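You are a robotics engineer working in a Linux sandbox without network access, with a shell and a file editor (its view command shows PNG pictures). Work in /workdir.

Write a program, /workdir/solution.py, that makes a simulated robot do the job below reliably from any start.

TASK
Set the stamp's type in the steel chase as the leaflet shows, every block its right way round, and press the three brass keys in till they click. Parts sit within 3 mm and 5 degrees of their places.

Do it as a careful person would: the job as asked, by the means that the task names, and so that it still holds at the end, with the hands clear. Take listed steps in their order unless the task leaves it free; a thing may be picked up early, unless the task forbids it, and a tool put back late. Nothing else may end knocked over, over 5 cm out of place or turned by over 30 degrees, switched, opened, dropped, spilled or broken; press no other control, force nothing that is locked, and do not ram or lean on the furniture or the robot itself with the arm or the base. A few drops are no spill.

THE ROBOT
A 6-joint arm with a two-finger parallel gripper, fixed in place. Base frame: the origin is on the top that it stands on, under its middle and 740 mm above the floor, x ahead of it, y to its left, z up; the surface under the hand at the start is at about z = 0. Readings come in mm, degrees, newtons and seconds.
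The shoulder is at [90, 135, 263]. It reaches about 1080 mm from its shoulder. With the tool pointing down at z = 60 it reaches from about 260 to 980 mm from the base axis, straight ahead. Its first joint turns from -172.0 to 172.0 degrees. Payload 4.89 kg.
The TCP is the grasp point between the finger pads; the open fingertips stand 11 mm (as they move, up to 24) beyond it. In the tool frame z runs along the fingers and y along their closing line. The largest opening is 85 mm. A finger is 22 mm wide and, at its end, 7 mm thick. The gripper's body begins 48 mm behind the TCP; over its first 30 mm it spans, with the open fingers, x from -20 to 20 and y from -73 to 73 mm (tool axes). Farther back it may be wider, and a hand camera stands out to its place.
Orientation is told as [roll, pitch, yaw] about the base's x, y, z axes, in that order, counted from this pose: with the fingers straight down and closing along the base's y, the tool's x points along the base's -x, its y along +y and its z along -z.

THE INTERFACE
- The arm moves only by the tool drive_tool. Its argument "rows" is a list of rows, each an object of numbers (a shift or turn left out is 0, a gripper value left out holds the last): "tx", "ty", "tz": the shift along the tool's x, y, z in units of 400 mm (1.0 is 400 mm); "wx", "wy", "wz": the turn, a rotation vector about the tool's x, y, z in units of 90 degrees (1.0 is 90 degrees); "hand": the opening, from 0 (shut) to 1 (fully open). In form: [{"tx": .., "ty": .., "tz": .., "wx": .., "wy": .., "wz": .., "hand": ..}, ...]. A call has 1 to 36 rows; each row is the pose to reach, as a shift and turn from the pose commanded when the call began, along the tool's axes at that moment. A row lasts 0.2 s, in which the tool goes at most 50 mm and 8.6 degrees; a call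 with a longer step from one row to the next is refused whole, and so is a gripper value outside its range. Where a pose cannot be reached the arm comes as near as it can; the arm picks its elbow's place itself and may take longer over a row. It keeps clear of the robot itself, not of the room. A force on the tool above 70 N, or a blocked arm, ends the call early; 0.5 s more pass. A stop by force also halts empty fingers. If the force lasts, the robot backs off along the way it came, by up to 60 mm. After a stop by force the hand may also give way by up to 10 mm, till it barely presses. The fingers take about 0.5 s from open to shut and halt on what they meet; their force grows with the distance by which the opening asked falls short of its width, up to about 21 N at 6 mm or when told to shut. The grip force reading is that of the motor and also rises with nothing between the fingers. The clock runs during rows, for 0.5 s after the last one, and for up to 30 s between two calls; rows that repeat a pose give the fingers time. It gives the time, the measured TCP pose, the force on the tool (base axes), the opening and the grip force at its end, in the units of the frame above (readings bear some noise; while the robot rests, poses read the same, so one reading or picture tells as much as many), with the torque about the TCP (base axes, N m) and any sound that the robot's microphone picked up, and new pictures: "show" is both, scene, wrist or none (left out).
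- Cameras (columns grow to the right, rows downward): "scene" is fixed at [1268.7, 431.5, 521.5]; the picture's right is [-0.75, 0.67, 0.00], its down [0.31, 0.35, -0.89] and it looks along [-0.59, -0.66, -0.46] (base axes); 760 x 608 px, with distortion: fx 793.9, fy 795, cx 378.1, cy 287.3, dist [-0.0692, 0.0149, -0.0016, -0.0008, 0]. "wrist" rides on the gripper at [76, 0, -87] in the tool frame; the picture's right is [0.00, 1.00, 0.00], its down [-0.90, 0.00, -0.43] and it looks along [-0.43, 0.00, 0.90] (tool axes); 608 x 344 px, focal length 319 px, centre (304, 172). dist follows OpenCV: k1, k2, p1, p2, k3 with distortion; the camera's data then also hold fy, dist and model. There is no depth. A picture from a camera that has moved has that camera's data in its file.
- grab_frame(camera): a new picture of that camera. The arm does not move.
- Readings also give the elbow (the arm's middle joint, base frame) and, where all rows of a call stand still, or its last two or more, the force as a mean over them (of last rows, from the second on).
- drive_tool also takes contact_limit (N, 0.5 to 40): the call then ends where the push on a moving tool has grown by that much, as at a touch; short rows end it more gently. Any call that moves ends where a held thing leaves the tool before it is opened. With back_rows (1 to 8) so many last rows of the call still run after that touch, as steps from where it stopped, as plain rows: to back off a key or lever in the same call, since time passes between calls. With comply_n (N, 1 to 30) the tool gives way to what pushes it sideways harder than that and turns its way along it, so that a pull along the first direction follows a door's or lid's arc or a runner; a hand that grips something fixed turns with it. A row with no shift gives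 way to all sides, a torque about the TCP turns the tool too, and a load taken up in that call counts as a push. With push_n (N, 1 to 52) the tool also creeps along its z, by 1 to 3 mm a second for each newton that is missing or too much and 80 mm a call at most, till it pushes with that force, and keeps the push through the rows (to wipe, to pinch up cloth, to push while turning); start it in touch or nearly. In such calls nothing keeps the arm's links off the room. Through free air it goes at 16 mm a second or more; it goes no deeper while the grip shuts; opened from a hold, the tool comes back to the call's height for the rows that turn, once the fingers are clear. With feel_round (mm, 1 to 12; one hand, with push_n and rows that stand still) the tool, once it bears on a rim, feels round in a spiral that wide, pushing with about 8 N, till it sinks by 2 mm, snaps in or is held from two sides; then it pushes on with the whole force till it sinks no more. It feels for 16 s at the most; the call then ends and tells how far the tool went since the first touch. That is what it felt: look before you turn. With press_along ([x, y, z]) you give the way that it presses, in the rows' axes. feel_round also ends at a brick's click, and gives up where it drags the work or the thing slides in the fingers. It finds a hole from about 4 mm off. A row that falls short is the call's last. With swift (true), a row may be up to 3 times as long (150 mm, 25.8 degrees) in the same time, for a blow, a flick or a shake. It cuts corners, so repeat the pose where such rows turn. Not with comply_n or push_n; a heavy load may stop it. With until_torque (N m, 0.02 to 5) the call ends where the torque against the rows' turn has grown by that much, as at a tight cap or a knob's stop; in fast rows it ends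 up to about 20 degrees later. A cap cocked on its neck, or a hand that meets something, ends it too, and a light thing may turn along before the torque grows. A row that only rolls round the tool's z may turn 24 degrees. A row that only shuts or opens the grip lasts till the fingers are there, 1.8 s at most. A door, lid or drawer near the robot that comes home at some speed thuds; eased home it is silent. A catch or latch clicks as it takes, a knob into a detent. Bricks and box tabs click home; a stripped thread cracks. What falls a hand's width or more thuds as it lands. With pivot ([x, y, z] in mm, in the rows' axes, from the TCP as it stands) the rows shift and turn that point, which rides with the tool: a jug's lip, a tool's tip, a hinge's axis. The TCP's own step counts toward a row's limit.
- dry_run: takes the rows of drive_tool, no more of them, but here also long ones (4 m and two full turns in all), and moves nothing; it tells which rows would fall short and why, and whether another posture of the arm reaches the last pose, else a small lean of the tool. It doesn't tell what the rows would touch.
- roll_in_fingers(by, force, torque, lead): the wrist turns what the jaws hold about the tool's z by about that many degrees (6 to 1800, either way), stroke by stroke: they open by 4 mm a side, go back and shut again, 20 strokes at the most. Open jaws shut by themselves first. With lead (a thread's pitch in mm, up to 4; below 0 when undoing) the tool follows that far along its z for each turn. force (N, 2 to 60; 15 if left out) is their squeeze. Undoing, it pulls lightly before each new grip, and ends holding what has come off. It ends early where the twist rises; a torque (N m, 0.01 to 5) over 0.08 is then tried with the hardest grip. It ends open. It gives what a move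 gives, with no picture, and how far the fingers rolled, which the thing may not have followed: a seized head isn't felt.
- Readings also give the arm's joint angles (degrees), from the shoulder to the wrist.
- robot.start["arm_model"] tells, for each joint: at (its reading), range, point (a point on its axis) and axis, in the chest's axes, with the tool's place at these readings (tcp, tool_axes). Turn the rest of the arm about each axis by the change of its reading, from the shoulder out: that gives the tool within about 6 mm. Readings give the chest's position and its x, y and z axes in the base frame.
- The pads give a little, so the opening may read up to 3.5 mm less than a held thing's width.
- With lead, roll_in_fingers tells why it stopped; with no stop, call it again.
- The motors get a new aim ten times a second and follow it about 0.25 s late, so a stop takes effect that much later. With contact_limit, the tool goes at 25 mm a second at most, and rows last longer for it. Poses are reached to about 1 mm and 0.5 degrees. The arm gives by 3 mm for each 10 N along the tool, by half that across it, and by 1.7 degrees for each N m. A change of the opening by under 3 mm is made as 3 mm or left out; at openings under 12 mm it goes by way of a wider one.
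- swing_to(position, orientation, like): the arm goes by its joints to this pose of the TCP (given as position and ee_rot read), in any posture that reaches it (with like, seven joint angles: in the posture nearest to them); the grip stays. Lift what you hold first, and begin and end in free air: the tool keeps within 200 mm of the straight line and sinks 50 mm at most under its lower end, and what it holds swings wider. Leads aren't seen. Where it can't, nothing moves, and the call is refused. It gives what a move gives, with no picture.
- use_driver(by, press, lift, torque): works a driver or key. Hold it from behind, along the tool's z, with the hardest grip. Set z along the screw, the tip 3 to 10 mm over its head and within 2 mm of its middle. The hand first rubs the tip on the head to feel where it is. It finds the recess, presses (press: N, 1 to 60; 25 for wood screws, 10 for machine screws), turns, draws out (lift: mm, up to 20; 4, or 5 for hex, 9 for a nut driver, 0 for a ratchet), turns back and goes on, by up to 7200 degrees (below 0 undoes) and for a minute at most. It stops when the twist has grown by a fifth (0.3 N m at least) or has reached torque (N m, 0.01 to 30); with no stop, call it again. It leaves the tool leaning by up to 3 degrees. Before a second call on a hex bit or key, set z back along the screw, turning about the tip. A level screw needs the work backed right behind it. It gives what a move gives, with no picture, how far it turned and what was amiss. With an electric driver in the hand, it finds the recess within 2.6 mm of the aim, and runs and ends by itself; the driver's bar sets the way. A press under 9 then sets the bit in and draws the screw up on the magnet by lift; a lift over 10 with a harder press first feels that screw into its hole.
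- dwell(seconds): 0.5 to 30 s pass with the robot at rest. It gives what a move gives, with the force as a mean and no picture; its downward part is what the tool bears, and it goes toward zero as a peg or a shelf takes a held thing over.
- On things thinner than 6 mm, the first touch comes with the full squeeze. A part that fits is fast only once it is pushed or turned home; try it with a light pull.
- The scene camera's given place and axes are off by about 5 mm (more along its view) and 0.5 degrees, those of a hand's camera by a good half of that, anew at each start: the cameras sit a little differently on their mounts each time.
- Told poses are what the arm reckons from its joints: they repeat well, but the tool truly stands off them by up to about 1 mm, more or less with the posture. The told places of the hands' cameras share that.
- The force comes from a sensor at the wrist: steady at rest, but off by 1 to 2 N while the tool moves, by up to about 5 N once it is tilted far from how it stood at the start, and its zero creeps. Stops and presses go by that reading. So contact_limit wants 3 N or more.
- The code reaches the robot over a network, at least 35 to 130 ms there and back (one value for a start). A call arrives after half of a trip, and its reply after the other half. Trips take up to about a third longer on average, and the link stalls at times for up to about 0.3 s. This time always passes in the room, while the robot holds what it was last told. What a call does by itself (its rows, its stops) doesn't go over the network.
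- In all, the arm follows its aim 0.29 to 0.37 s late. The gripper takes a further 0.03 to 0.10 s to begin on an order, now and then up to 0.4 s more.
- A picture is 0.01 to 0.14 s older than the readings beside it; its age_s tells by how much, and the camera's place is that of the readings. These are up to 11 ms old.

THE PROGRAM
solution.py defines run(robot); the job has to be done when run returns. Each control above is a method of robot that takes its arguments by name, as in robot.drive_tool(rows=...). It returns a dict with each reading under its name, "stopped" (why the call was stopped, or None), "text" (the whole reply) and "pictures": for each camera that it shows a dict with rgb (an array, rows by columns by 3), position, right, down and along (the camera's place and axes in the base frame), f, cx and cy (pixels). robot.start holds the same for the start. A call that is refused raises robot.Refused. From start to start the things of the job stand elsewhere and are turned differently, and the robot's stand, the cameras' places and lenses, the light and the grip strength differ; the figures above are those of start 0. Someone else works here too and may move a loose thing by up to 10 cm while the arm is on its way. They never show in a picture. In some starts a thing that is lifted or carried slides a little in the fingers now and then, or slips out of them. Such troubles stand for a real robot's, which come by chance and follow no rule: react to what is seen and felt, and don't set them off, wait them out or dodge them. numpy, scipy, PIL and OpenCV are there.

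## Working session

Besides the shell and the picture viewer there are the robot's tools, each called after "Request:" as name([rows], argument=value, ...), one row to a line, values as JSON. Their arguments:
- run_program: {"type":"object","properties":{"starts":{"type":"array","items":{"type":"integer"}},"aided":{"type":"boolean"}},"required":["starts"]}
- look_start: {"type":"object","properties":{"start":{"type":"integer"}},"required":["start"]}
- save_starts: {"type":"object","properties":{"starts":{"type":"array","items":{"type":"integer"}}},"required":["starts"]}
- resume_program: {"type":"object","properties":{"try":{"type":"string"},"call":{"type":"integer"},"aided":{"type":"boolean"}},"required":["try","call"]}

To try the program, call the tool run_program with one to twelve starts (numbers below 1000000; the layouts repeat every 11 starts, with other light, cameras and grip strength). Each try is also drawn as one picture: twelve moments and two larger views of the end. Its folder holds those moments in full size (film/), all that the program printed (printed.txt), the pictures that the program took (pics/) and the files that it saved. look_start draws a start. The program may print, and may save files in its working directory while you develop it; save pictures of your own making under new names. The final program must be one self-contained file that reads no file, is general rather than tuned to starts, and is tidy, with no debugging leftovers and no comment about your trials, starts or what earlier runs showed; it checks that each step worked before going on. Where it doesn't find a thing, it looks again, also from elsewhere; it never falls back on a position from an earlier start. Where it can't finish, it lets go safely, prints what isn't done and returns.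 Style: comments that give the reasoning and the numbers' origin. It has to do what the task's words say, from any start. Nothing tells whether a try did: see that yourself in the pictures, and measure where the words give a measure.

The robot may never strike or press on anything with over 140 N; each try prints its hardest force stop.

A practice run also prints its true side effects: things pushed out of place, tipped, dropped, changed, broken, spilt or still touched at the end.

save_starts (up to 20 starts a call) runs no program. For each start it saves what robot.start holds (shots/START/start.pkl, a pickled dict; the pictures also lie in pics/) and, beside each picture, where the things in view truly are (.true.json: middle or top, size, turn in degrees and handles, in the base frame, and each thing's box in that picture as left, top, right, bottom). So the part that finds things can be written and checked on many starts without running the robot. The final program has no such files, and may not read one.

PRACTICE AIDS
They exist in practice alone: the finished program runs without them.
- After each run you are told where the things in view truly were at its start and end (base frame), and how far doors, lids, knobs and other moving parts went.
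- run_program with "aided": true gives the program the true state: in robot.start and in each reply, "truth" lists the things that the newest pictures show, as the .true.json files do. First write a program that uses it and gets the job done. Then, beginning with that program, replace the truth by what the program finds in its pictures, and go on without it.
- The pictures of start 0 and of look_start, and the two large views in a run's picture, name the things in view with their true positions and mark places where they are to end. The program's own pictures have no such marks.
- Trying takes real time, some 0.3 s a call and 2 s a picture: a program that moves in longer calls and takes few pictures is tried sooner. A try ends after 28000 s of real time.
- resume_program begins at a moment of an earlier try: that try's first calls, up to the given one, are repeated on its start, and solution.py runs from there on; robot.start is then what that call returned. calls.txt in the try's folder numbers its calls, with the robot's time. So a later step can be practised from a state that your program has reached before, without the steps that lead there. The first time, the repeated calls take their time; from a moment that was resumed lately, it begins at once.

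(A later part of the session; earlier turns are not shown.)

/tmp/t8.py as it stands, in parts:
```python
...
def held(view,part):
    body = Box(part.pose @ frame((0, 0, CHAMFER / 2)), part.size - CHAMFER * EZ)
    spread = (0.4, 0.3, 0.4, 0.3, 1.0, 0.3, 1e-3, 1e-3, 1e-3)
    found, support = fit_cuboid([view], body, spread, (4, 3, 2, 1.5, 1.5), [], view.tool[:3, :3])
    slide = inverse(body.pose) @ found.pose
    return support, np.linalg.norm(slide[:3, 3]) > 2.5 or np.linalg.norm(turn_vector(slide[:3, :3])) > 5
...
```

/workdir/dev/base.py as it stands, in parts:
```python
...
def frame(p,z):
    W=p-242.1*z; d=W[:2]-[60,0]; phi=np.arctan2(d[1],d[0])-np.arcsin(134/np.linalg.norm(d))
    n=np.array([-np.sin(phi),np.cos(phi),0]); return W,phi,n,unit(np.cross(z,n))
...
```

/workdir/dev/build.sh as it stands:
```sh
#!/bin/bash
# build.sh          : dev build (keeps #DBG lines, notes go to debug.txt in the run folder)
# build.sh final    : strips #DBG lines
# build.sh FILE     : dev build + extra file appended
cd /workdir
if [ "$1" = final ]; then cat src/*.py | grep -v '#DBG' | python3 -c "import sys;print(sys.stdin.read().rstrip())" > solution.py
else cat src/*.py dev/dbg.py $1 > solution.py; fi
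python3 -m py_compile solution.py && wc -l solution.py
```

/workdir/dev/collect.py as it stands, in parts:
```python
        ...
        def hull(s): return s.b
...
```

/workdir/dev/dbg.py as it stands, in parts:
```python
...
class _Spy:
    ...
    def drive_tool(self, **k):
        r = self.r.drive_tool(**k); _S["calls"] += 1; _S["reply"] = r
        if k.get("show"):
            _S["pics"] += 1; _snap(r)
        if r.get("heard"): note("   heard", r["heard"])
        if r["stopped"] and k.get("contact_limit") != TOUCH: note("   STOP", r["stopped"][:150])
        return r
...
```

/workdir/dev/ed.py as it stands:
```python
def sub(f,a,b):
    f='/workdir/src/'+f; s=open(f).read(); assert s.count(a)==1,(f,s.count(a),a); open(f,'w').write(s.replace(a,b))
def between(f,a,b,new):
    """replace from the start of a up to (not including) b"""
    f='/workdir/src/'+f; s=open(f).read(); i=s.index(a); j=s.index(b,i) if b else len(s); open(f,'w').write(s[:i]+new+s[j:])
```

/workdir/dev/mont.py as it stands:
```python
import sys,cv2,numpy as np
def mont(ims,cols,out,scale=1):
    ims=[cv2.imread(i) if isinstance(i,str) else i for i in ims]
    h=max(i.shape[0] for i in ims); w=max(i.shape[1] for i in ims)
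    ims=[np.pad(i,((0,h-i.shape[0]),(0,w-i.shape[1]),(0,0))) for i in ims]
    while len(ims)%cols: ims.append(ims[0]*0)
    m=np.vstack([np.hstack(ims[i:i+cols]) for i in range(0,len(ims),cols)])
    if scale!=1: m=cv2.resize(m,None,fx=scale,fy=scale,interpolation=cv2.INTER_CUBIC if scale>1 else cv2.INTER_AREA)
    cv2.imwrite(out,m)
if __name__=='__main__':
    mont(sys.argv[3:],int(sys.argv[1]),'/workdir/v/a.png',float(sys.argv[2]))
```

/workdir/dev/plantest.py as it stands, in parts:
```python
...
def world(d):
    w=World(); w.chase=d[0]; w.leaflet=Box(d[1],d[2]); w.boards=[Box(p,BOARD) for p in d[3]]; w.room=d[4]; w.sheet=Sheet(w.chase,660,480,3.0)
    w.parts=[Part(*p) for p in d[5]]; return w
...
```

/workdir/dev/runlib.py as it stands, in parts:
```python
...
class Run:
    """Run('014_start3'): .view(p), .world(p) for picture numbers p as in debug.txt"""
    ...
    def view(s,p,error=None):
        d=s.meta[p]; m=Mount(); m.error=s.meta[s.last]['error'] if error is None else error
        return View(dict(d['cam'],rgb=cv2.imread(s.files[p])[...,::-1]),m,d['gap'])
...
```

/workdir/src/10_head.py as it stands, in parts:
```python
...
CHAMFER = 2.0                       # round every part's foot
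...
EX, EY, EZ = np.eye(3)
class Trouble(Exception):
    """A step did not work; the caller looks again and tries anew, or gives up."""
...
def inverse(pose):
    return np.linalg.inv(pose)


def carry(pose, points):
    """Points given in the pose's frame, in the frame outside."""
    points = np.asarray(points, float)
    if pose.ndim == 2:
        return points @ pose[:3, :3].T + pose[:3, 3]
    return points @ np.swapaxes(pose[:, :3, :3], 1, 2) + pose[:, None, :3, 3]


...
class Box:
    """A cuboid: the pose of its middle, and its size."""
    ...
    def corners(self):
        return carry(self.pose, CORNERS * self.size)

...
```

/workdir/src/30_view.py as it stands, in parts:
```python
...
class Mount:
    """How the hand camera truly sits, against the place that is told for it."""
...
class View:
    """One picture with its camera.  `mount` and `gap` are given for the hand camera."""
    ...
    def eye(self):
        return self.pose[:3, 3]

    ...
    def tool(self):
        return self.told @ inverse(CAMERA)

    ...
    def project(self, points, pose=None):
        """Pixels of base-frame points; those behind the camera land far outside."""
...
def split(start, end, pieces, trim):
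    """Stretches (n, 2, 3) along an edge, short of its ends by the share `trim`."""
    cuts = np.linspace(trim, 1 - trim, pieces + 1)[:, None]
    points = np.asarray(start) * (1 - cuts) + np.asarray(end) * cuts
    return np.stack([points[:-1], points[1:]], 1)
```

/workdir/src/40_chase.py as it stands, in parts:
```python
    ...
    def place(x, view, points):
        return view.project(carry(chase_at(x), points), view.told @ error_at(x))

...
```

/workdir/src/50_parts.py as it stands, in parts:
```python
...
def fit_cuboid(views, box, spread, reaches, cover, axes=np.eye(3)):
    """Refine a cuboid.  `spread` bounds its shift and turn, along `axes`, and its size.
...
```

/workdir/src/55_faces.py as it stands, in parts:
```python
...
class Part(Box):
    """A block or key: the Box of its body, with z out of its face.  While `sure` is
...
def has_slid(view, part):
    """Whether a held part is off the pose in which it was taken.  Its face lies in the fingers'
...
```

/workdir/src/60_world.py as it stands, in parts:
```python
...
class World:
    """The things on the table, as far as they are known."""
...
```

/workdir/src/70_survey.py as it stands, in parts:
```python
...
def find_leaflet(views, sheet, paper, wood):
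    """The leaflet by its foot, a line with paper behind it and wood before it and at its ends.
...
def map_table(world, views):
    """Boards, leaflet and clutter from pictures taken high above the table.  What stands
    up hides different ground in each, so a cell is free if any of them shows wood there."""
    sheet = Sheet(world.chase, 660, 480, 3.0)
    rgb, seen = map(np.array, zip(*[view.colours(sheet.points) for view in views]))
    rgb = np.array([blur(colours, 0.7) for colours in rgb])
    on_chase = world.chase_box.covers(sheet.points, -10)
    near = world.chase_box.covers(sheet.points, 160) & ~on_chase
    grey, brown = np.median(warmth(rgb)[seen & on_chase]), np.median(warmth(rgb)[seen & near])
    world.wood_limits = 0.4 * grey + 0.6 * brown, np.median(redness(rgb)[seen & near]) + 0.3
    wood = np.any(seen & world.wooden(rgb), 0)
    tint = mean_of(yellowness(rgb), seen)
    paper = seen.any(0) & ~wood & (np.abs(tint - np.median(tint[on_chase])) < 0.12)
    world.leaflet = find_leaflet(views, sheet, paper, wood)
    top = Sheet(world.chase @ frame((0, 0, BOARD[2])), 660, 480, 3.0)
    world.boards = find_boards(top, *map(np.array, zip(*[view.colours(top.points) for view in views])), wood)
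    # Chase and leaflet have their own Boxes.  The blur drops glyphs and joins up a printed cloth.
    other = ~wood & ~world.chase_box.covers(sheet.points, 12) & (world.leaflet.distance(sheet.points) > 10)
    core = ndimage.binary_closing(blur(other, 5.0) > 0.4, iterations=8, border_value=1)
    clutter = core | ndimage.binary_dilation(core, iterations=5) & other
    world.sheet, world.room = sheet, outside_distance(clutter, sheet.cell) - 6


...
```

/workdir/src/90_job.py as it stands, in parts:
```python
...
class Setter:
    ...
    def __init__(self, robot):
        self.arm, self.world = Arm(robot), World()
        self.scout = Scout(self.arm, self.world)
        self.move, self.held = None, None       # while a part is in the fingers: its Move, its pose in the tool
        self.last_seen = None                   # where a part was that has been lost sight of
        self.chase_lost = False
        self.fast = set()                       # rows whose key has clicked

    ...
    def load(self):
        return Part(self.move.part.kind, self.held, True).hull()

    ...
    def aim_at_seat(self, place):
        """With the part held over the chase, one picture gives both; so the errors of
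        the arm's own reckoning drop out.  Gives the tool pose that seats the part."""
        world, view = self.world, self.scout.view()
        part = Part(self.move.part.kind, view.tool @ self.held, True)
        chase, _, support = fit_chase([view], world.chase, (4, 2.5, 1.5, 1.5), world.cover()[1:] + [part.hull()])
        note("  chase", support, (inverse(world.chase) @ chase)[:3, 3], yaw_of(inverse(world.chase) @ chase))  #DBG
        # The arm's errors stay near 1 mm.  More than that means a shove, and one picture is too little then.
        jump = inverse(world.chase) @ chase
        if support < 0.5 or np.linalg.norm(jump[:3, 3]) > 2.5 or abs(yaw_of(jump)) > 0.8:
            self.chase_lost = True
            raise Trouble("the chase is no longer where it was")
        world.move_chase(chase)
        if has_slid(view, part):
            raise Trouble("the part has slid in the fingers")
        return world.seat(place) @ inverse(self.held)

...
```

View /workdir/v/a.png

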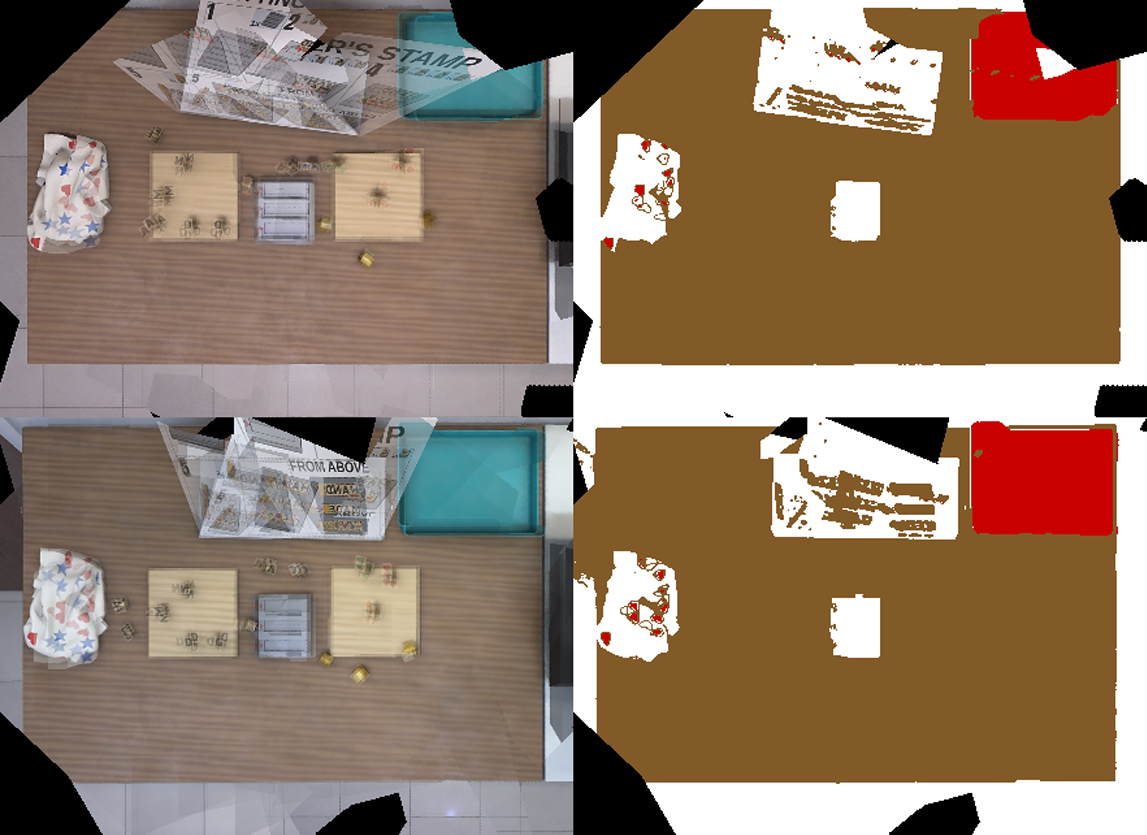

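```bash
cd /workdir && python3 - <<'EOF'
exec(open('dev/ed.py').read())
sub('70_survey.py','''    world.leaflet = find_leaflet(views, sheet, paper, wood)
''','''    # The blocks that are printed on the leaflet pass for wood; closing gaps up to 30 mm fills them in.
    world.leaflet = find_leaflet(views, sheet, ndimage.binary_closing(paper, iterations=5), wood)
''')
EOF
cat dev/data.py | head -30; cat dev/parts.py | head -8; cat dev/lib.py | head -20
```

```text
exec(open('/workdir/dev/lib.py').read())
import os
RUNS=['006_start7','006_start12']+['007_start%d'%i for i in (0,3,4,9,17,21,2,29)]
def load(r,verbose=False):
    L=pickle.load(open(f'/workdir/runs/{r}/log.pkl','rb')); m=Mount()
    V=[View(l['pictures']['wrist'],m,l['finger_gap']) for l in L]
    for v,l in zip(V,L): v.tag=l['tag']; v.truth=l['truth']
    f=f'/workdir/runs/{r}/cal.pkl'
    if os.path.exists(f) and not verbose: p,m.error=pickle.load(open(f,'rb')); return V,p
    hint=chase_hints(View(start(int(r.split('start')[1]))['pictures']['scene']))[0]
    p=spot_chase(V[0],hint); p,_,s=fit_chase(V[:1],p,(5,3,2,1.5))
    C=[v for v in V if v.tag=='chase']
    p[2,3]=0
    p,m.error,s=fit_chase(C+V[:1],p,(12,9,6,4,3,2,1.5,1.5),calibrate=True)
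    if verbose:
        print(r,p[:3,3].round(2),round(yaw_of(p),2),round(s,2),m.error[:3,3].round(2),turn_vector(m.error[:3,:3]).round(2))
        print('    ',[(fit_chase([v],p,(3,2,1.5))[0][:3,3]-p[:3,3]).round(2).tolist() for v in C+V[:1]])
    pickle.dump((p,m.error),open(f,'wb'))
    return V,p
exec(open('/workdir/dev/data.py').read())
def groups(V):
    G={}
    for v in V:
        if isinstance(v.tag,tuple): G.setdefault((v.tag[0],tuple(v.tag[1])),[]).append(v)
    out=[]
    for (n,c),vs in G.items():
        ts=[[t for t in v.truth if t['name']==n and np.linalg.norm(np.subtract(t['centre'],c))<3] for v in vs]
import glob,pickle,sys,json,time
sys.path.insert(0,'/workdir/dev')
from mont import mont
def note(*a): pass
for _f in sorted(glob.glob('/workdir/src/*.py')): exec(compile(open(_f).read(),_f,'exec'))
def start(i): return pickle.load(open(f'/workdir/shots/{i}/start.pkl','rb'))
def bgr(v): return np.ascontiguousarray(v.rgb[...,::-1])
def gray3(a,lo=0,hi=1): return np.repeat((ramp(a,lo,hi)*255).astype(np.uint8)[...,None],3,2)
```

```bash
cd /workdir && cat > /tmp/t10.py <<'EOF'
exec(open('/workdir/dev/runlib.py').read())
def note(*a): print('   ',*[np.round(x,2) if not isinstance(x,str) else x for x in a],end=' ')
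for name in RUNS:
    V,p=load(name); w=World(); w.chase=p; print(name,end='')
    map_table(w,[v for v in V if v.tag in('first','survey')]); print(len(w.boards))
for name in ('029_start37','029_start34'):
    r=Run(name); n=[p for p in r.meta if r.meta[p]['leaflet']][0]
    w=r.world(n); print(name,end=''); map_table(w,[r.view(p,np.eye(4)) for p in range(1,n)]); print(len(w.boards))
EOF
python3 /tmp/t10.py
cat > solution.py <<'EOF'
import pickle
def run(robot):
    r = robot.drive_tool(rows=[{}], show="wrist")
    pickle.dump((robot.start, r), open("held.pkl", "wb"))
EOF
```

```text
006_start7    leaflet 1.74 [ 21. 186.   0.] 4.5 1
006_start12    leaflet 1.77 [ 15. 198.   0.] -1.5 2
007_start0    leaflet 1.79 [  6. 189.   0.] -2.0 2
007_start3    leaflet 1.81 [-15. 189.   0.] -4.0 2
007_start4    leaflet 1.84 [-39. 195.   0.] -7.0 2
007_start9    leaflet 1.83 [ -6. 189.   0.] -4.0 2
007_start17    leaflet 1.77 [  9. 195.   0.] 5.0 2
007_start21    leaflet 1.76 [ -0. 198.   0.] -2.0 2
007_start2    leaflet 1.8 [ -3. 192.   0.] -4.0 2
007_start29    leaflet 1.78 [ 15. 186.   0.] 5.0 2
029_start37    leaflet 1.83 [-42. 195.   0.] -8.5 2
029_start34    leaflet 1.82 [ 12. 201.   0.] -0.5 2
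```

Request:
resume_program(try="028_start40", call=209, aided=true)

```text
start 40: the program ran to its end; ended at 579 s after 1 calls; force stops 0; side effects: type e1 is still touched; picture: runs/030_start40/film.png
truly, at the start (base frame, mm): letter h block middle [568.0, -253.0, 21.0], turned -176.0 degrees; letter a block middle [731.0, -169.0, 21.0], turned -48.0 degrees; letter n block middle [656.0, -381.0, 10.0], turned 171.0 degrees; letter d block middle [568.0, -189.0, 21.0], turned 175.0 degrees; letter m block middle [696.0, -253.0, 21.0], turned -88.0 degrees; letter a block middle [473.0, -357.0, 12.0], turned -14.0 degrees; letter d block middle [665.0, -188.0, 21.0], turned 151.0 degrees; letter e block middle [729.0, -323.0, 21.0], turned 6.0 degrees; star block middle [206.0, -255.0, 21.0], turned -177.0 degrees; moon block middle [345.0, -322.0, 12.0], turned 109.0 degrees; heart block middle [197.0, -380.0, 12.0], turned -15.0 degrees; tree block middle [271.0, -270.0, 21.0], turned -36.0 degrees; brass key middle [307.0, -167.0, 12.0], turned -23.0 degrees; brass key middle [293.0, -224.0, 17.0], turned 19.0 degrees; brass key middle [133.0, -250.0, 17.0], turned -178.0 degrees; steel chase middle [422.0, -223.0, 10.0], turned 180.0 degrees
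truly, at the end (base frame, mm): letter h block middle [382.0, -267.0, 20.0], turned 180.0 degrees; letter a block middle [408.0, -223.0, 20.0], turned 180.0 degrees; letter n block middle [425.0, -267.0, 20.0], turned 0.0 degrees; letter d block middle [445.0, -267.0, 20.0], turned 180.0 degrees; letter m block middle [385.0, -223.0, 20.0], turned 180.0 degrees; letter a block middle [404.0, -267.0, 20.0], turned 180.0 degrees; letter d block middle [429.0, -223.0, 20.0], turned 180.0 degrees; letter e block middle [451.0, -222.0, 61.0], turned 180.0 degrees; star block middle [206.0, -255.0, 21.0], turned -177.0 degrees; moon block middle [345.0, -322.0, 12.0], turned 109.0 degrees; heart block middle [197.0, -380.0, 12.0], turned -15.0 degrees; tree block middle [271.0, -270.0, 21.0], turned -36.0 degrees; brass key middle [307.0, -167.0, 12.0], turned -23.0 degrees; brass key middle [293.0, -224.0, 17.0], turned 19.0 degrees; brass key middle [133.0, -250.0, 17.0], turned -178.0 degrees; steel chase middle [422.0, -223.0, 10.0], turned 180.0 degrees
```

```bash
cd /workdir && cat > /tmp/t11.py <<'EOF'
exec(open('/workdir/dev/runlib.py').read())
r=Run('028_start40'); d=r.meta[97]
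s,rep=pickle.load(open('/workdir/runs/030_start40/held.pkl','rb'))
m=Mount(); m.error=d['error']
ims=[]
for x in (s,rep):
    v=View(x['pictures']['wrist'],m,x['finger_gap']); part=Part(d['kind'],v.tool@d['held'],True)
    print([ (carry(inverse(part.hull().pose),t['centre']),t.get('tilt')) for t in x['truth'] if 'letter e' in t['name']])
    body = Box(part.pose @ frame((0, 0, CHAMFER / 2)), part.size - CHAMFER * EZ)
    spread = (0.4, 0.3, 0.4, 0.3, 1.0, 0.3, 1e-3, 1e-3, 1e-3)
    found, support = fit_cuboid([v], body, spread, (4, 3, 2, 1.5, 1.5), [], v.tool[:3, :3]); print(support)
    X,Y=np.round(v.project(part.middle)).astype(int)
    im=v.rgb[...,::-1]*(0.6+0.4*v.open[...,None])*1.6
    im=cv2.resize(np.clip(im,0,255).astype(np.uint8)[Y-50:Y+50,X-50:X+50],None,fx=5,fy=5,interpolation=cv2.INTER_CUBIC)
    for b,c in ((body,(0,255,0)),(found,(0,0,255))):
        for q in (v.project(b.corners())-(X-50,Y-50)+0.5)*5-0.5: cv2.circle(im,tuple(np.round(q).astype(int)),2,c,-1)
    ims.append(im)
mont(ims,2,'/workdir/v/a.png')
EOF
python3 /tmp/t11.py
```

```text
[(array([ 1. , -0.5,  0.8]), 0)]
0.3588689784746994
[(array([1. , 0.5, 0.8]), 0)]
0.36141175813228277
```

View /workdir/v/a.png

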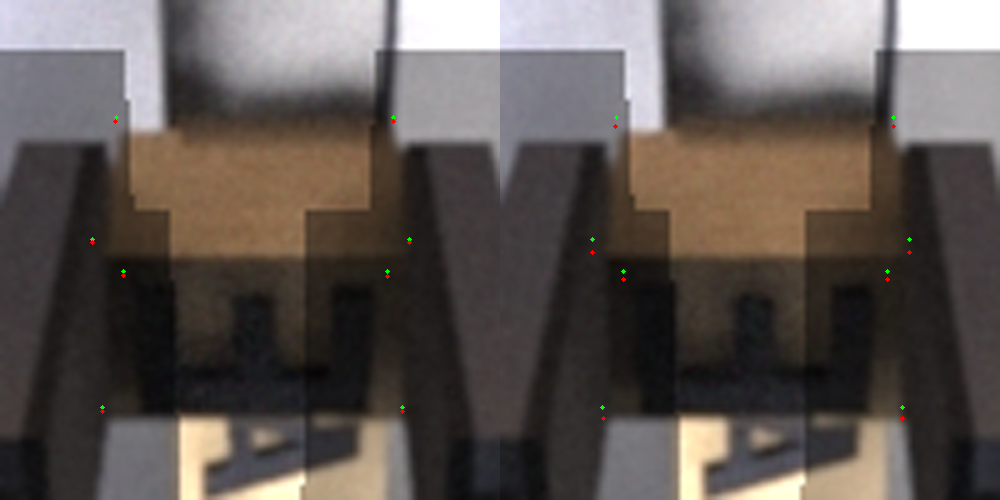

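```bash
cd /workdir && python3 - <<'EOF'
exec(open('dev/ed.py').read())
sub('90_job.py','''        if has_slid(view, part):
            raise Trouble("the part has slid in the fingers")
''','''        # The slot's edges behind the part can mislead this check, so it is heeded once for
        # each place.  After that, touch and the look at the seated part decide.
        if place not in self.doubted and has_slid(view, part):
            self.doubted.add(place)
            raise Trouble("the part may have slid in the fingers")
''')
sub('90_job.py','''        self.fast = set() ''','''        self.doubted = set()                    # places whose part was taken anew as it seemed to have slid
        self.fast = set() ''')
EOF
dev/build.sh final && grep -n "note(\|DBG\|stats\|truth" solution.py; awk 'length>120{print FNR": "length}' solution.py; grep -n "print(" solution.py; grep -n "def force" -B2 -A3 solution.py; grep -n "\.force" solution.py
```

```text
1996 solution.py
1589:                print(f"Looking again: {trouble}.")
1910:                print(f"Row {place[0] + 1}, {kind}: {trouble}.")
1993:        print(f"Stopped: {trouble}.")
1996:    print("Not done: " + ", ".join(undone) + "." if undone else "All type is set and the three keys have clicked.")
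240-
241-    @property
242:    def force(self):
243-        return np.array(self.reply.get("mean force", self.reply["ft_force"]), float)
244-
245-    def drive(self, poses, opening=None, show=None, **options):
```

```bash
cd /workdir && python3 - <<'EOF'
exec(open('dev/ed.py').read())
sub('20_arm.py','''    @property
    def force(self):
        return np.array(self.reply.get("mean force", self.reply["ft_force"]), float)

''','')
open('dev/dbg.py','a').write('Arm.force = property(lambda self: np.array(self.reply.get("mean force", self.reply["ft_force"]), float))\n')
EOF
dev/build.sh final && cp solution.py dev/final_v031.py && python3 - <<'EOF'
import ast,re,builtins
s=open('/workdir/solution.py').read(); t=ast.parse(s)
defs={n.name for n in ast.walk(t) if isinstance(n,(ast.FunctionDef,ast.ClassDef))}
loads={n.id for n in ast.walk(t) if isinstance(n,ast.Name) and isinstance(n.ctx,ast.Load)}|{n.attr for n in ast.walk(t) if isinstance(n,ast.Attribute) and isinstance(n.ctx,ast.Load)}
stores={n.id for n in ast.walk(t) if isinstance(n,ast.Name) and isinstance(n.ctx,ast.Store)}|{n.attr for n in ast.walk(t) if isinstance(n,ast.Attribute) and isinstance(n.ctx,ast.Store)}
args={a.arg for n in ast.walk(t) if isinstance(n,ast.arguments) for a in n.args+n.kwonlyargs+[x for x in (n.vararg,n.kwarg) if x]}
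print('unused',sorted((defs|stores)-loads))
imp={(a.asname or a.name) for n in ast.walk(t) if isinstance(n,(ast.Import,ast.ImportFrom)) for a in n.names}
print('undefined',sorted({n.id for n in ast.walk(t) if isinstance(n,ast.Name)}-defs-stores-args-imp-set(dir(builtins))))
for f in ast.walk(t):
    if isinstance(f,ast.FunctionDef):
        L={n.id for n in ast.walk(f) if isinstance(n,ast.Name) and isinstance(n.ctx,ast.Load)}
        S={n.id for n in ast.walk(f) if isinstance(n,ast.Name) and isinstance(n.ctx,ast.Store)}|{a.arg for a in f.args.args}
        if S-L-{'_','self'}: print(f.name,S-L-{'_','self'})
EOF
```

```text
1992 solution.py
unused ['_', 'run']
undefined ['trouble']
```

Request:
run_program(starts=[42,43,44,45,46,47])

```text
start 42: the program ran to its end; ended at 1107 s after 452 calls; force stops 0; side effects: none; picture: runs/031_start42/film.png
truly, at the start (base frame, mm): letter h block middle [720.0, -512.0, 21.0], turned -56.0 degrees; letter a block middle [844.0, -528.0, 21.0], turned 75.0 degrees; letter n block middle [702.0, -601.0, 21.0], turned -49.0 degrees; letter d block middle [747.0, -465.0, 21.0], turned 130.0 degrees; letter m block middle [792.0, -601.0, 21.0], turned -133.0 degrees; letter a block middle [597.0, -502.0, 12.0], turned -161.0 degrees; letter d block middle [792.0, -510.0, 21.0], turned -39.0 degrees; letter e block middle [686.0, -664.0, 8.0], turned 153.0 degrees; star block middle [474.0, -272.0, 21.0], turned 128.0 degrees; moon block middle [469.0, -405.0, 21.0], turned -1.0 degrees; heart block middle [323.0, -144.0, 12.0], turned -136.0 degrees; tree block middle [371.0, -280.0, 21.0], turned -171.0 degrees; brass key middle [584.0, -192.0, 8.0], turned -42.0 degrees; brass key middle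 [530.0, -143.0, 8.0], turned -24.0 degrees; brass key middle [443.0, -136.0, 11.0], turned 109.0 degrees; teal gift tray middle [112.0, -315.0, 18.0], turned 135.0 degrees
truly, at the end (base frame, mm): letter h block middle [577.0, -389.0, 20.0], turned -45.0 degrees; letter a block middle [626.0, -375.0, 20.0], turned 135.0 degrees; letter n block middle [607.0, -419.0, 20.0], turned -45.0 degrees; letter d block middle [621.0, -433.0, 20.0], turned 135.0 degrees; letter m block middle [610.0, -359.0, 20.0], turned 135.0 degrees; letter a block middle [592.0, -404.0, 20.0], turned 135.0 degrees; letter d block middle [640.0, -390.0, 20.0], turned 135.0 degrees; letter e block middle [653.0, -403.0, 20.0], turned 135.0 degrees; star block middle [640.0, -327.0, 20.0], turned 135.0 degrees; moon block middle [654.0, -342.0, 20.0], turned 135.0 degrees; heart block middle [668.0, -355.0, 20.0], turned 135.0 degrees; tree block middle [682.0, -370.0, 20.0], turned 135.0 degrees; brass key middle [665.0, -415.0, 19.0], turned 135.0 degrees; brass key middle [696.0, -384.0, 19.0], turned 135.0 degrees; brass key middle [634.0, -446.0, 19.0], turned 135.0 degrees; steel chase middle [636.0, -385.0, 10.0], turned 135.0 degrees
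All type is set and the three keys have clicked.

start 43: the program ran to its end; ended at 1371 s after 519 calls; force stops 0; side effects: none; picture: runs/031_start43/film.png
truly, at the start (base frame, mm): letter h block middle [647.0, -580.0, 21.0], turned 139.0 degrees; letter a block middle [918.0, -600.0, 12.0], turned 129.0 degrees; letter n block middle [671.0, -703.0, 21.0], turned 86.0 degrees; letter d block middle [615.0, -517.0, 12.0], turned 70.0 degrees; letter m block middle [738.0, -671.0, 21.0], turned -133.0 degrees; letter a block middle [548.0, -579.0, 12.0], turned 69.0 degrees; letter d block middle [739.0, -593.0, 21.0], turned -154.0 degrees; letter e block middle [865.0, -672.0, 12.0], turned 39.0 degrees; star block middle [397.0, -300.0, 21.0], turned 132.0 degrees; moon block middle [508.0, -591.0, 12.0], turned 23.0 degrees; heart block middle [239.0, -371.0, 12.0], turned -22.0 degrees; tree block middle [366.0, -469.0, 12.0], turned 34.0 degrees; brass key middle [513.0, -282.0, 17.0], turned 34.0 degrees; brass key middle [440.0, -253.0, 20.0], turned 138.0 degrees; brass key middle [388.0, -235.0, 17.0], turned 86.0 degrees; teal gift tray middle [42.0, -385.0, 18.0], turned 135.0 degrees
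truly, at the end (base frame, mm): letter h block middle [506.0, -459.0, 20.0], turned 135.0 degrees; letter a block middle [555.0, -446.0, 20.0], turned 135.0 degrees; letter n block middle [536.0, -489.0, 20.0], turned 135.0 degrees; letter d block middle [570.0, -461.0, 20.0], turned 135.0 degrees; letter m block middle [538.0, -430.0, 20.0], turned 135.0 degrees; letter a block middle [521.0, -474.0, 20.0], turned 135.0 degrees; letter d block middle [550.0, -503.0, 20.0], turned 135.0 degrees; letter e block middle [582.0, -473.0, 20.0], turned 135.0 degrees; star block middle [569.0, -398.0, 20.0], turned 135.0 degrees; moon block middle [583.0, -412.0, 20.0], turned 135.0 degrees; heart block middle [597.0, -426.0, 20.0], turned 135.0 degrees; tree block middle [612.0, -440.0, 20.0], turned 135.0 degrees; brass key middle [594.0, -485.0, 19.0], turned 134.0 degrees; brass key middle [563.0, -516.0, 19.0], turned 136.0 degrees; brass key middle [625.0, -454.0, 19.0], turned 135.0 degrees; steel chase middle [565.0, -456.0, 10.0], turned 135.0 degrees
Row 2, key: the part slipped out.
Row 3, key: the part slipped out.
All type is set and the three keys have clicked.

start 44: the program ran to its end; ended at 1220 s after 453 calls; force stops 0; side effects: none; picture: runs/031_start44/film.png
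truly, at the start (base frame, mm): letter h block middle [712.0, -232.0, 12.0], turned -32.0 degrees; letter a block middle [1022.0, -77.0, 21.0], turned 26.0 degrees; letter n block middle [950.0, -214.0, 21.0], turned 82.0 degrees; letter d block middle [846.0, -111.0, 21.0], turned -19.0 degrees; letter m block middle [996.0, -153.0, 21.0], turned -88.0 degrees; letter a block middle [868.0, -217.0, 21.0], turned -174.0 degrees; letter d block middle [941.0, -82.0, 21.0], turned 78.0 degrees; letter e block middle [963.0, -349.0, 12.0], turned -40.0 degrees; star block middle [541.0, -137.0, 21.0], turned 175.0 degrees; moon block middle [572.0, -212.0, 21.0], turned -41.0 degrees; heart block middle [336.0, -141.0, 12.0], turned -129.0 degrees; tree block middle [577.0, -269.0, 12.0], turned -90.0 degrees; brass key middle [614.0, -122.0, 17.0], turned -38.0 degrees; brass key middle [518.0, -54.0, 17.0], turned 93.0 degrees; brass key middle [467.0, -96.0, 17.0], turned -27.0 degrees; ornament board middle [541.0, -137.0, 5.0], turned -179.0 degrees
truly, at the end (base frame, mm): letter h block middle [683.0, -167.0, 20.0], turned 0.0 degrees; letter a block middle [708.0, -123.0, 20.0], turned 180.0 degrees; letter n block middle [725.0, -167.0, 20.0], turned 0.0 degrees; letter d block middle [745.0, -167.0, 20.0], turned -180.0 degrees; letter m block middle [685.0, -123.0, 20.0], turned -180.0 degrees; letter a block middle [704.0, -167.0, 20.0], turned -180.0 degrees; letter d block middle [729.0, -123.0, 20.0], turned -180.0 degrees; letter e block middle [746.0, -123.0, 20.0], turned -180.0 degrees; star block middle [684.0, -79.0, 20.0], turned -180.0 degrees; moon block middle [704.0, -79.0, 20.0], turned -180.0 degrees; heart block middle [724.0, -79.0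, 20.0], turned -180.0 degrees; tree block middle [744.0, -79.0, 20.0], turned -180.0 degrees; brass key middle [763.0, -167.0, 19.0], turned -180.0 degrees; brass key middle [763.0, -123.0, 19.0], turned -180.0 degrees; brass key middle [763.0, -79.0, 19.0], turned -180.0 degrees; steel chase middle [722.0, -123.0, 10.0], turned -180.0 degrees
All type is set and the three keys have clicked.

start 45: the program ran to its end; ended at 1317 s after 488 calls; force stops 0; side effects: none; picture: runs/031_start45/film.png
truly, at the start (base frame, mm): letter h block middle [800.0, -23.0, 12.0], turned -114.0 degrees; letter a block middle [1093.0, -71.0, 12.0], turned 103.0 degrees; letter n block middle [941.0, -103.0, 21.0], turned -174.0 degrees; letter d block middle [868.0, 11.0, 21.0], turned 175.0 degrees; letter m block middle [996.0, -53.0, 21.0], turned -88.0 degrees; letter a block middle [760.0, -158.0, 12.0], turned 162.0 degrees; letter d block middle [932.0, 11.0, 21.0], turned 6.0 degrees; letter e block middle [1076.0, -11.0, 12.0], turned 31.0 degrees; star block middle [512.0, -53.0, 21.0], turned 174.0 degrees; moon block middle [684.0, -146.0, 12.0], turned -151.0 degrees; heart block middle [474.0, -129.0, 21.0], turned -179.0 degrees; tree block middle [532.0, -148.0, 21.0], turned -107.0 degrees; brass key middle [624.0, 53.0, 8.0], turned -123.0 degrees; brass key middle [545.0, 86.0, 8.0], turned -138.0 degrees; brass key middle [429.0, 33.0, 17.0], turned -83.0 degrees; ornament board middle [512.0, -53.0, 5.0], turned -180.0 degrees
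truly, at the end (base frame, mm): letter h block middle [683.0, -67.0, 20.0], turned 0.0 degrees; letter a block middle [708.0, -23.0, 20.0], turned 180.0 degrees; letter n block middle [725.0, -67.0, 20.0], turned -180.0 degrees; letter d block middle [745.0, -67.0, 20.0], turned -180.0 degrees; letter m block middle [685.0, -23.0, 20.0], turned 180.0 degrees; letter a block middle [704.0, -67.0, 20.0], turned -180.0 degrees; letter d block middle [729.0, -23.0, 20.0], turned 180.0 degrees; letter e block middle [746.0, -23.0, 20.0], turned 180.0 degrees; star block middle [684.0, 21.0, 20.0], turned 180.0 degrees; moon block middle [704.0, 21.0, 20.0], turned 180.0 degrees; heart block middle [724.0, 21.0, 20.0], turned 180.0 degrees; tree block middle [744.0, 21.0, 20.0], turned -180.0 degrees; brass key middle [763.0, -67.0, 19.0], turned -180.0 degrees; brass key middle [763.0, -23.0, 19.0], turned 0.0 degrees; brass key middle [763.0, 21.0, 19.0], turned -180.0 degrees; steel chase middle [722.0, -23.0, 10.0], turned 180.0 degrees
All type is set and the three keys have clicked.

start 46: the program ran to its end; ended at 1188 s after 460 calls; force stops 0; side effects: none; picture: runs/031_start46/film.png
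truly, at the start (base frame, mm): letter h block middle [486.0, -706.0, 21.0], turned -128.0 degrees; letter a block middle [697.0, -792.0, 12.0], turned -130.0 degrees; letter n block middle [506.0, -812.0, 21.0], turned -49.0 degrees; letter d block middle [551.0, -676.0, 21.0], turned 130.0 degrees; letter m block middle [596.0, -812.0, 21.0], turned -133.0 degrees; letter a block middle [449.0, -768.0, 21.0], turned 29.0 degrees; letter d block middle [596.0, -722.0, 21.0], turned -39.0 degrees; letter e block middle [438.0, -923.0, 12.0], turned -21.0 degrees; star block middle [266.0, -471.0, 21.0], turned 129.0 degrees; moon block middle [234.0, -558.0, 21.0], turned -118.0 degrees; heart block middle [143.0, -377.0, 12.0], turned -33.0 degrees; tree block middle [206.0, -501.0, 21.0], turned 87.0 degrees; brass key middle [392.0, -393.0, 8.0], turned -126.0 degrees; brass key middle [338.0, -376.0, 8.0], turned -89.0 degrees; brass key middle [278.0, -398.0, 17.0], turned -136.0 degrees; teal gift tray middle [-99.0, -527.0, 18.0], turned 135.0 degrees
truly, at the end (base frame, mm): letter h block middle [365.0, -601.0, 20.0], turned -45.0 degrees; letter a block middle [414.0, -587.0, 20.0], turned 135.0 degrees; letter n block middle [395.0, -631.0, 20.0], turned -45.0 degrees; letter d block middle [408.0, -645.0, 20.0], turned 135.0 degrees; letter m block middle [397.0, -571.0, 20.0], turned 135.0 degrees; letter a block middle [380.0, -616.0, 20.0], turned 135.0 degrees; letter d block middle [428.0, -602.0, 20.0], turned 135.0 degrees; letter e block middle [441.0, -614.0, 20.0], turned 135.0 degrees; star block middle [427.0, -539.0, 20.0], turned 135.0 degrees; moon block middle [442.0, -554.0, 20.0], turned 135.0 degrees; heart block middle [456.0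, -567.0, 20.0], turned 135.0 degrees; tree block middle [470.0, -582.0, 20.0], turned 135.0 degrees; brass key middle [422.0, -658.0, 19.0], turned 136.0 degrees; brass key middle [453.0, -626.0, 19.0], turned 135.0 degrees; brass key middle [484.0, -595.0, 19.0], turned 135.0 degrees; steel chase middle [424.0, -597.0, 10.0], turned 135.0 degrees
All type is set and the three keys have clicked.

start 47: the program ran to its end; ended at 1298 s after 504 calls; force stops 0; side effects: none; picture: runs/031_start47/film.png
truly, at the start (base frame, mm): letter h block middle [467.0, -702.0, 21.0], turned -3.0 degrees; letter a block middle [665.0, -757.0, 21.0], turned -119.0 degrees; letter n block middle [461.0, -843.0, 12.0], turned -59.0 degrees; letter d block middle [547.0, -668.0, 21.0], turned 131.0 degrees; letter m block middle [596.0, -803.0, 21.0], turned -132.0 degrees; letter a block middle [386.0, -736.0, 11.0], turned 22.0 degrees; letter d block middle [594.0, -712.0, 21.0], turned -38.0 degrees; letter e block middle [560.0, -882.0, 21.0], turned 142.0 degrees; star block middle [251.0, -474.0, 21.0], turned 139.0 degrees; moon block middle [241.0, -630.0, 9.0], turned 38.0 degrees; heart block middle [151.0, -502.0, 21.0], turned -140.0 degrees; tree block middle [184.0, -527.0, 21.0], turned -41.0 degrees; brass key middle [341.0, -395.0, 11.0], turned 47.0 degrees; brass key middle [287.0, -422.0, 20.0], turned 145.0 degrees; brass key middle [264.0, -341.0, 12.0], turned 79.0 degrees; ornament board middle [251.0, -474.0, 5.0], turned 145.0 degrees
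truly, at the end (base frame, mm): letter h block middle [365.0, -600.0, 20.0], turned -45.0 degrees; letter a block middle [414.0, -587.0, 20.0], turned 135.0 degrees; letter n block middle [395.0, -631.0, 20.0], turned 135.0 degrees; letter d block middle [409.0, -644.0, 20.0], turned 135.0 degrees; letter m block middle [398.0, -571.0, 20.0], turned 135.0 degrees; letter a block middle [380.0, -616.0, 20.0], turned 135.0 degrees; letter d block middle [428.0, -602.0, 20.0], turned 135.0 degrees; letter e block middle [441.0, -614.0, 20.0], turned 135.0 degrees; star block middle [428.0, -539.0, 20.0], turned 135.0 degrees; moon block middle [442.0, -554.0, 20.0], turned 135.0 degrees; heart block middle [456.0, -568.0, 20.0], turned 135.0 degrees; tree block middle [471.0, -582.0, 20.0], turned 135.0 degrees; brass key middle [422.0, -658.0, 19.0], turned -45.0 degrees; brass key middle [453.0, -627.0, 19.0], turned 135.0 degrees; brass key middle [484.0, -596.0, 19.0], turned 135.0 degrees; steel chase middle [424.0, -597.0, 10.0], turned 135.0 degrees
Row 1, N: the part slipped out.
Row 2, E: the part slipped out.
All type is set and the three keys have clicked.
```

```bash
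cd /workdir; cat > dev/check.py <<'EOF'
import numpy as np
W=dict(H=21,A=22,N=20,D=19,M=25,E=16,star=23,moon=18,heart=21,tree=20,key=16)
ROWS=(("H","A","N","D"),("M","A","D","E"),("star","moon","heart","tree"))
seats=[]
for y,row in zip((44,0,-44),ROWS):
    x=50
    for k in row+("key",): seats.append((k,x-W[k]/2-(0.75 if k=="key" else 0),y)); x-=W[k]
K="H A N D M A D E star moon heart tree key key key".split()
def check(n,text):
    P=np.array([p.split() for p in text.split(',')],float); c=P[-1]; a=np.radians(c[2]); R=np.array([[np.cos(a),np.sin(a)],[-np.sin(a),np.cos(a)]])
    used=set(); e=[]; t=[]
    for k,p in zip(K,P):
        q=R@(p[:2]-c[:2]); d,i=min((np.hypot(q[0]-s[1],q[1]-s[2]),i) for i,s in enumerate(seats) if s[0]==k); used.add(i); e.append(d)
        m=180 if k in("H","N","key") else 360; t.append(abs((p[2]-c[2]+m/2)%m-m/2))
    print(n,'places',len(used),'worst %.1f mm %.0f deg'%(max(e),max(t)))
EOF
python3 - <<'EOF'
exec(open('/workdir/dev/check.py').read())
check(42,"577 -389 -45,626 -375 135,607 -419 -45,621 -433 135,610 -359 135,592 -404 135,640 -390 135,653 -403 135,640 -327 135,654 -342 135,668 -355 135,682 -370 135,665 -415 135,696 -384 135,634 -446 135,636 -385 135")
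check(43,"506 -459 135,555 -446 135,536 -489 135,570 -461 135,538 -430 135,521 -474 135,550 -503 135,582 -473 135,569 -398 135,583 -412 135,597 -426 135,612 -440 135,594 -485 134,563 -516 136,625 -454 135,565 -456 135")
check(44,"683 -167 0,708 -123 180,725 -167 0,745 -167 180,685 -123 180,704 -167 180,729 -123 180,746 -123 180,684 -79 180,704 -79 180,724 -79 180,744 -79 180,763 -167 180,763 -123 180,763 -79 180,722 -123 180")
check(45,"683 -67 0,708 -23 180,725 -67 180,745 -67 180,685 -23 180,704 -67 180,729 -23 180,746 -23 180,684 21 180,704 21 180,724 21 180,744 21 180,763 -67 180,763 -23 0,763 21 180,722 -23 180")
check(46,"365 -601 -45,414 -587 135,395 -631 -45,408 -645 135,397 -571 135,380 -616 135,428 -602 135,441 -614 135,427 -539 135,442 -554 135,456 -567 135,470 -582 135,422 -658 136,453 -626 135,484 -595 135,424 -597 135")
check(47,"365 -600 -45,414 -587 135,395 -631 135,409 -644 135,398 -571 135,380 -616 135,428 -602 135,441 -614 135,428 -539 135,442 -554 135,456 -568 135,471 -582 135,422 -658 -45,453 -627 135,484 -596 135,424 -597 135")
EOF
```

```text
42 places 15 worst 1.3 mm 0 deg
43 places 15 worst 0.7 mm 1 deg
44 places 15 worst 0.5 mm 0 deg
45 places 15 worst 0.5 mm 0 deg
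46 places 15 worst 1.3 mm 1 deg
47 places 15 worst 1.3 mm 0 deg
```

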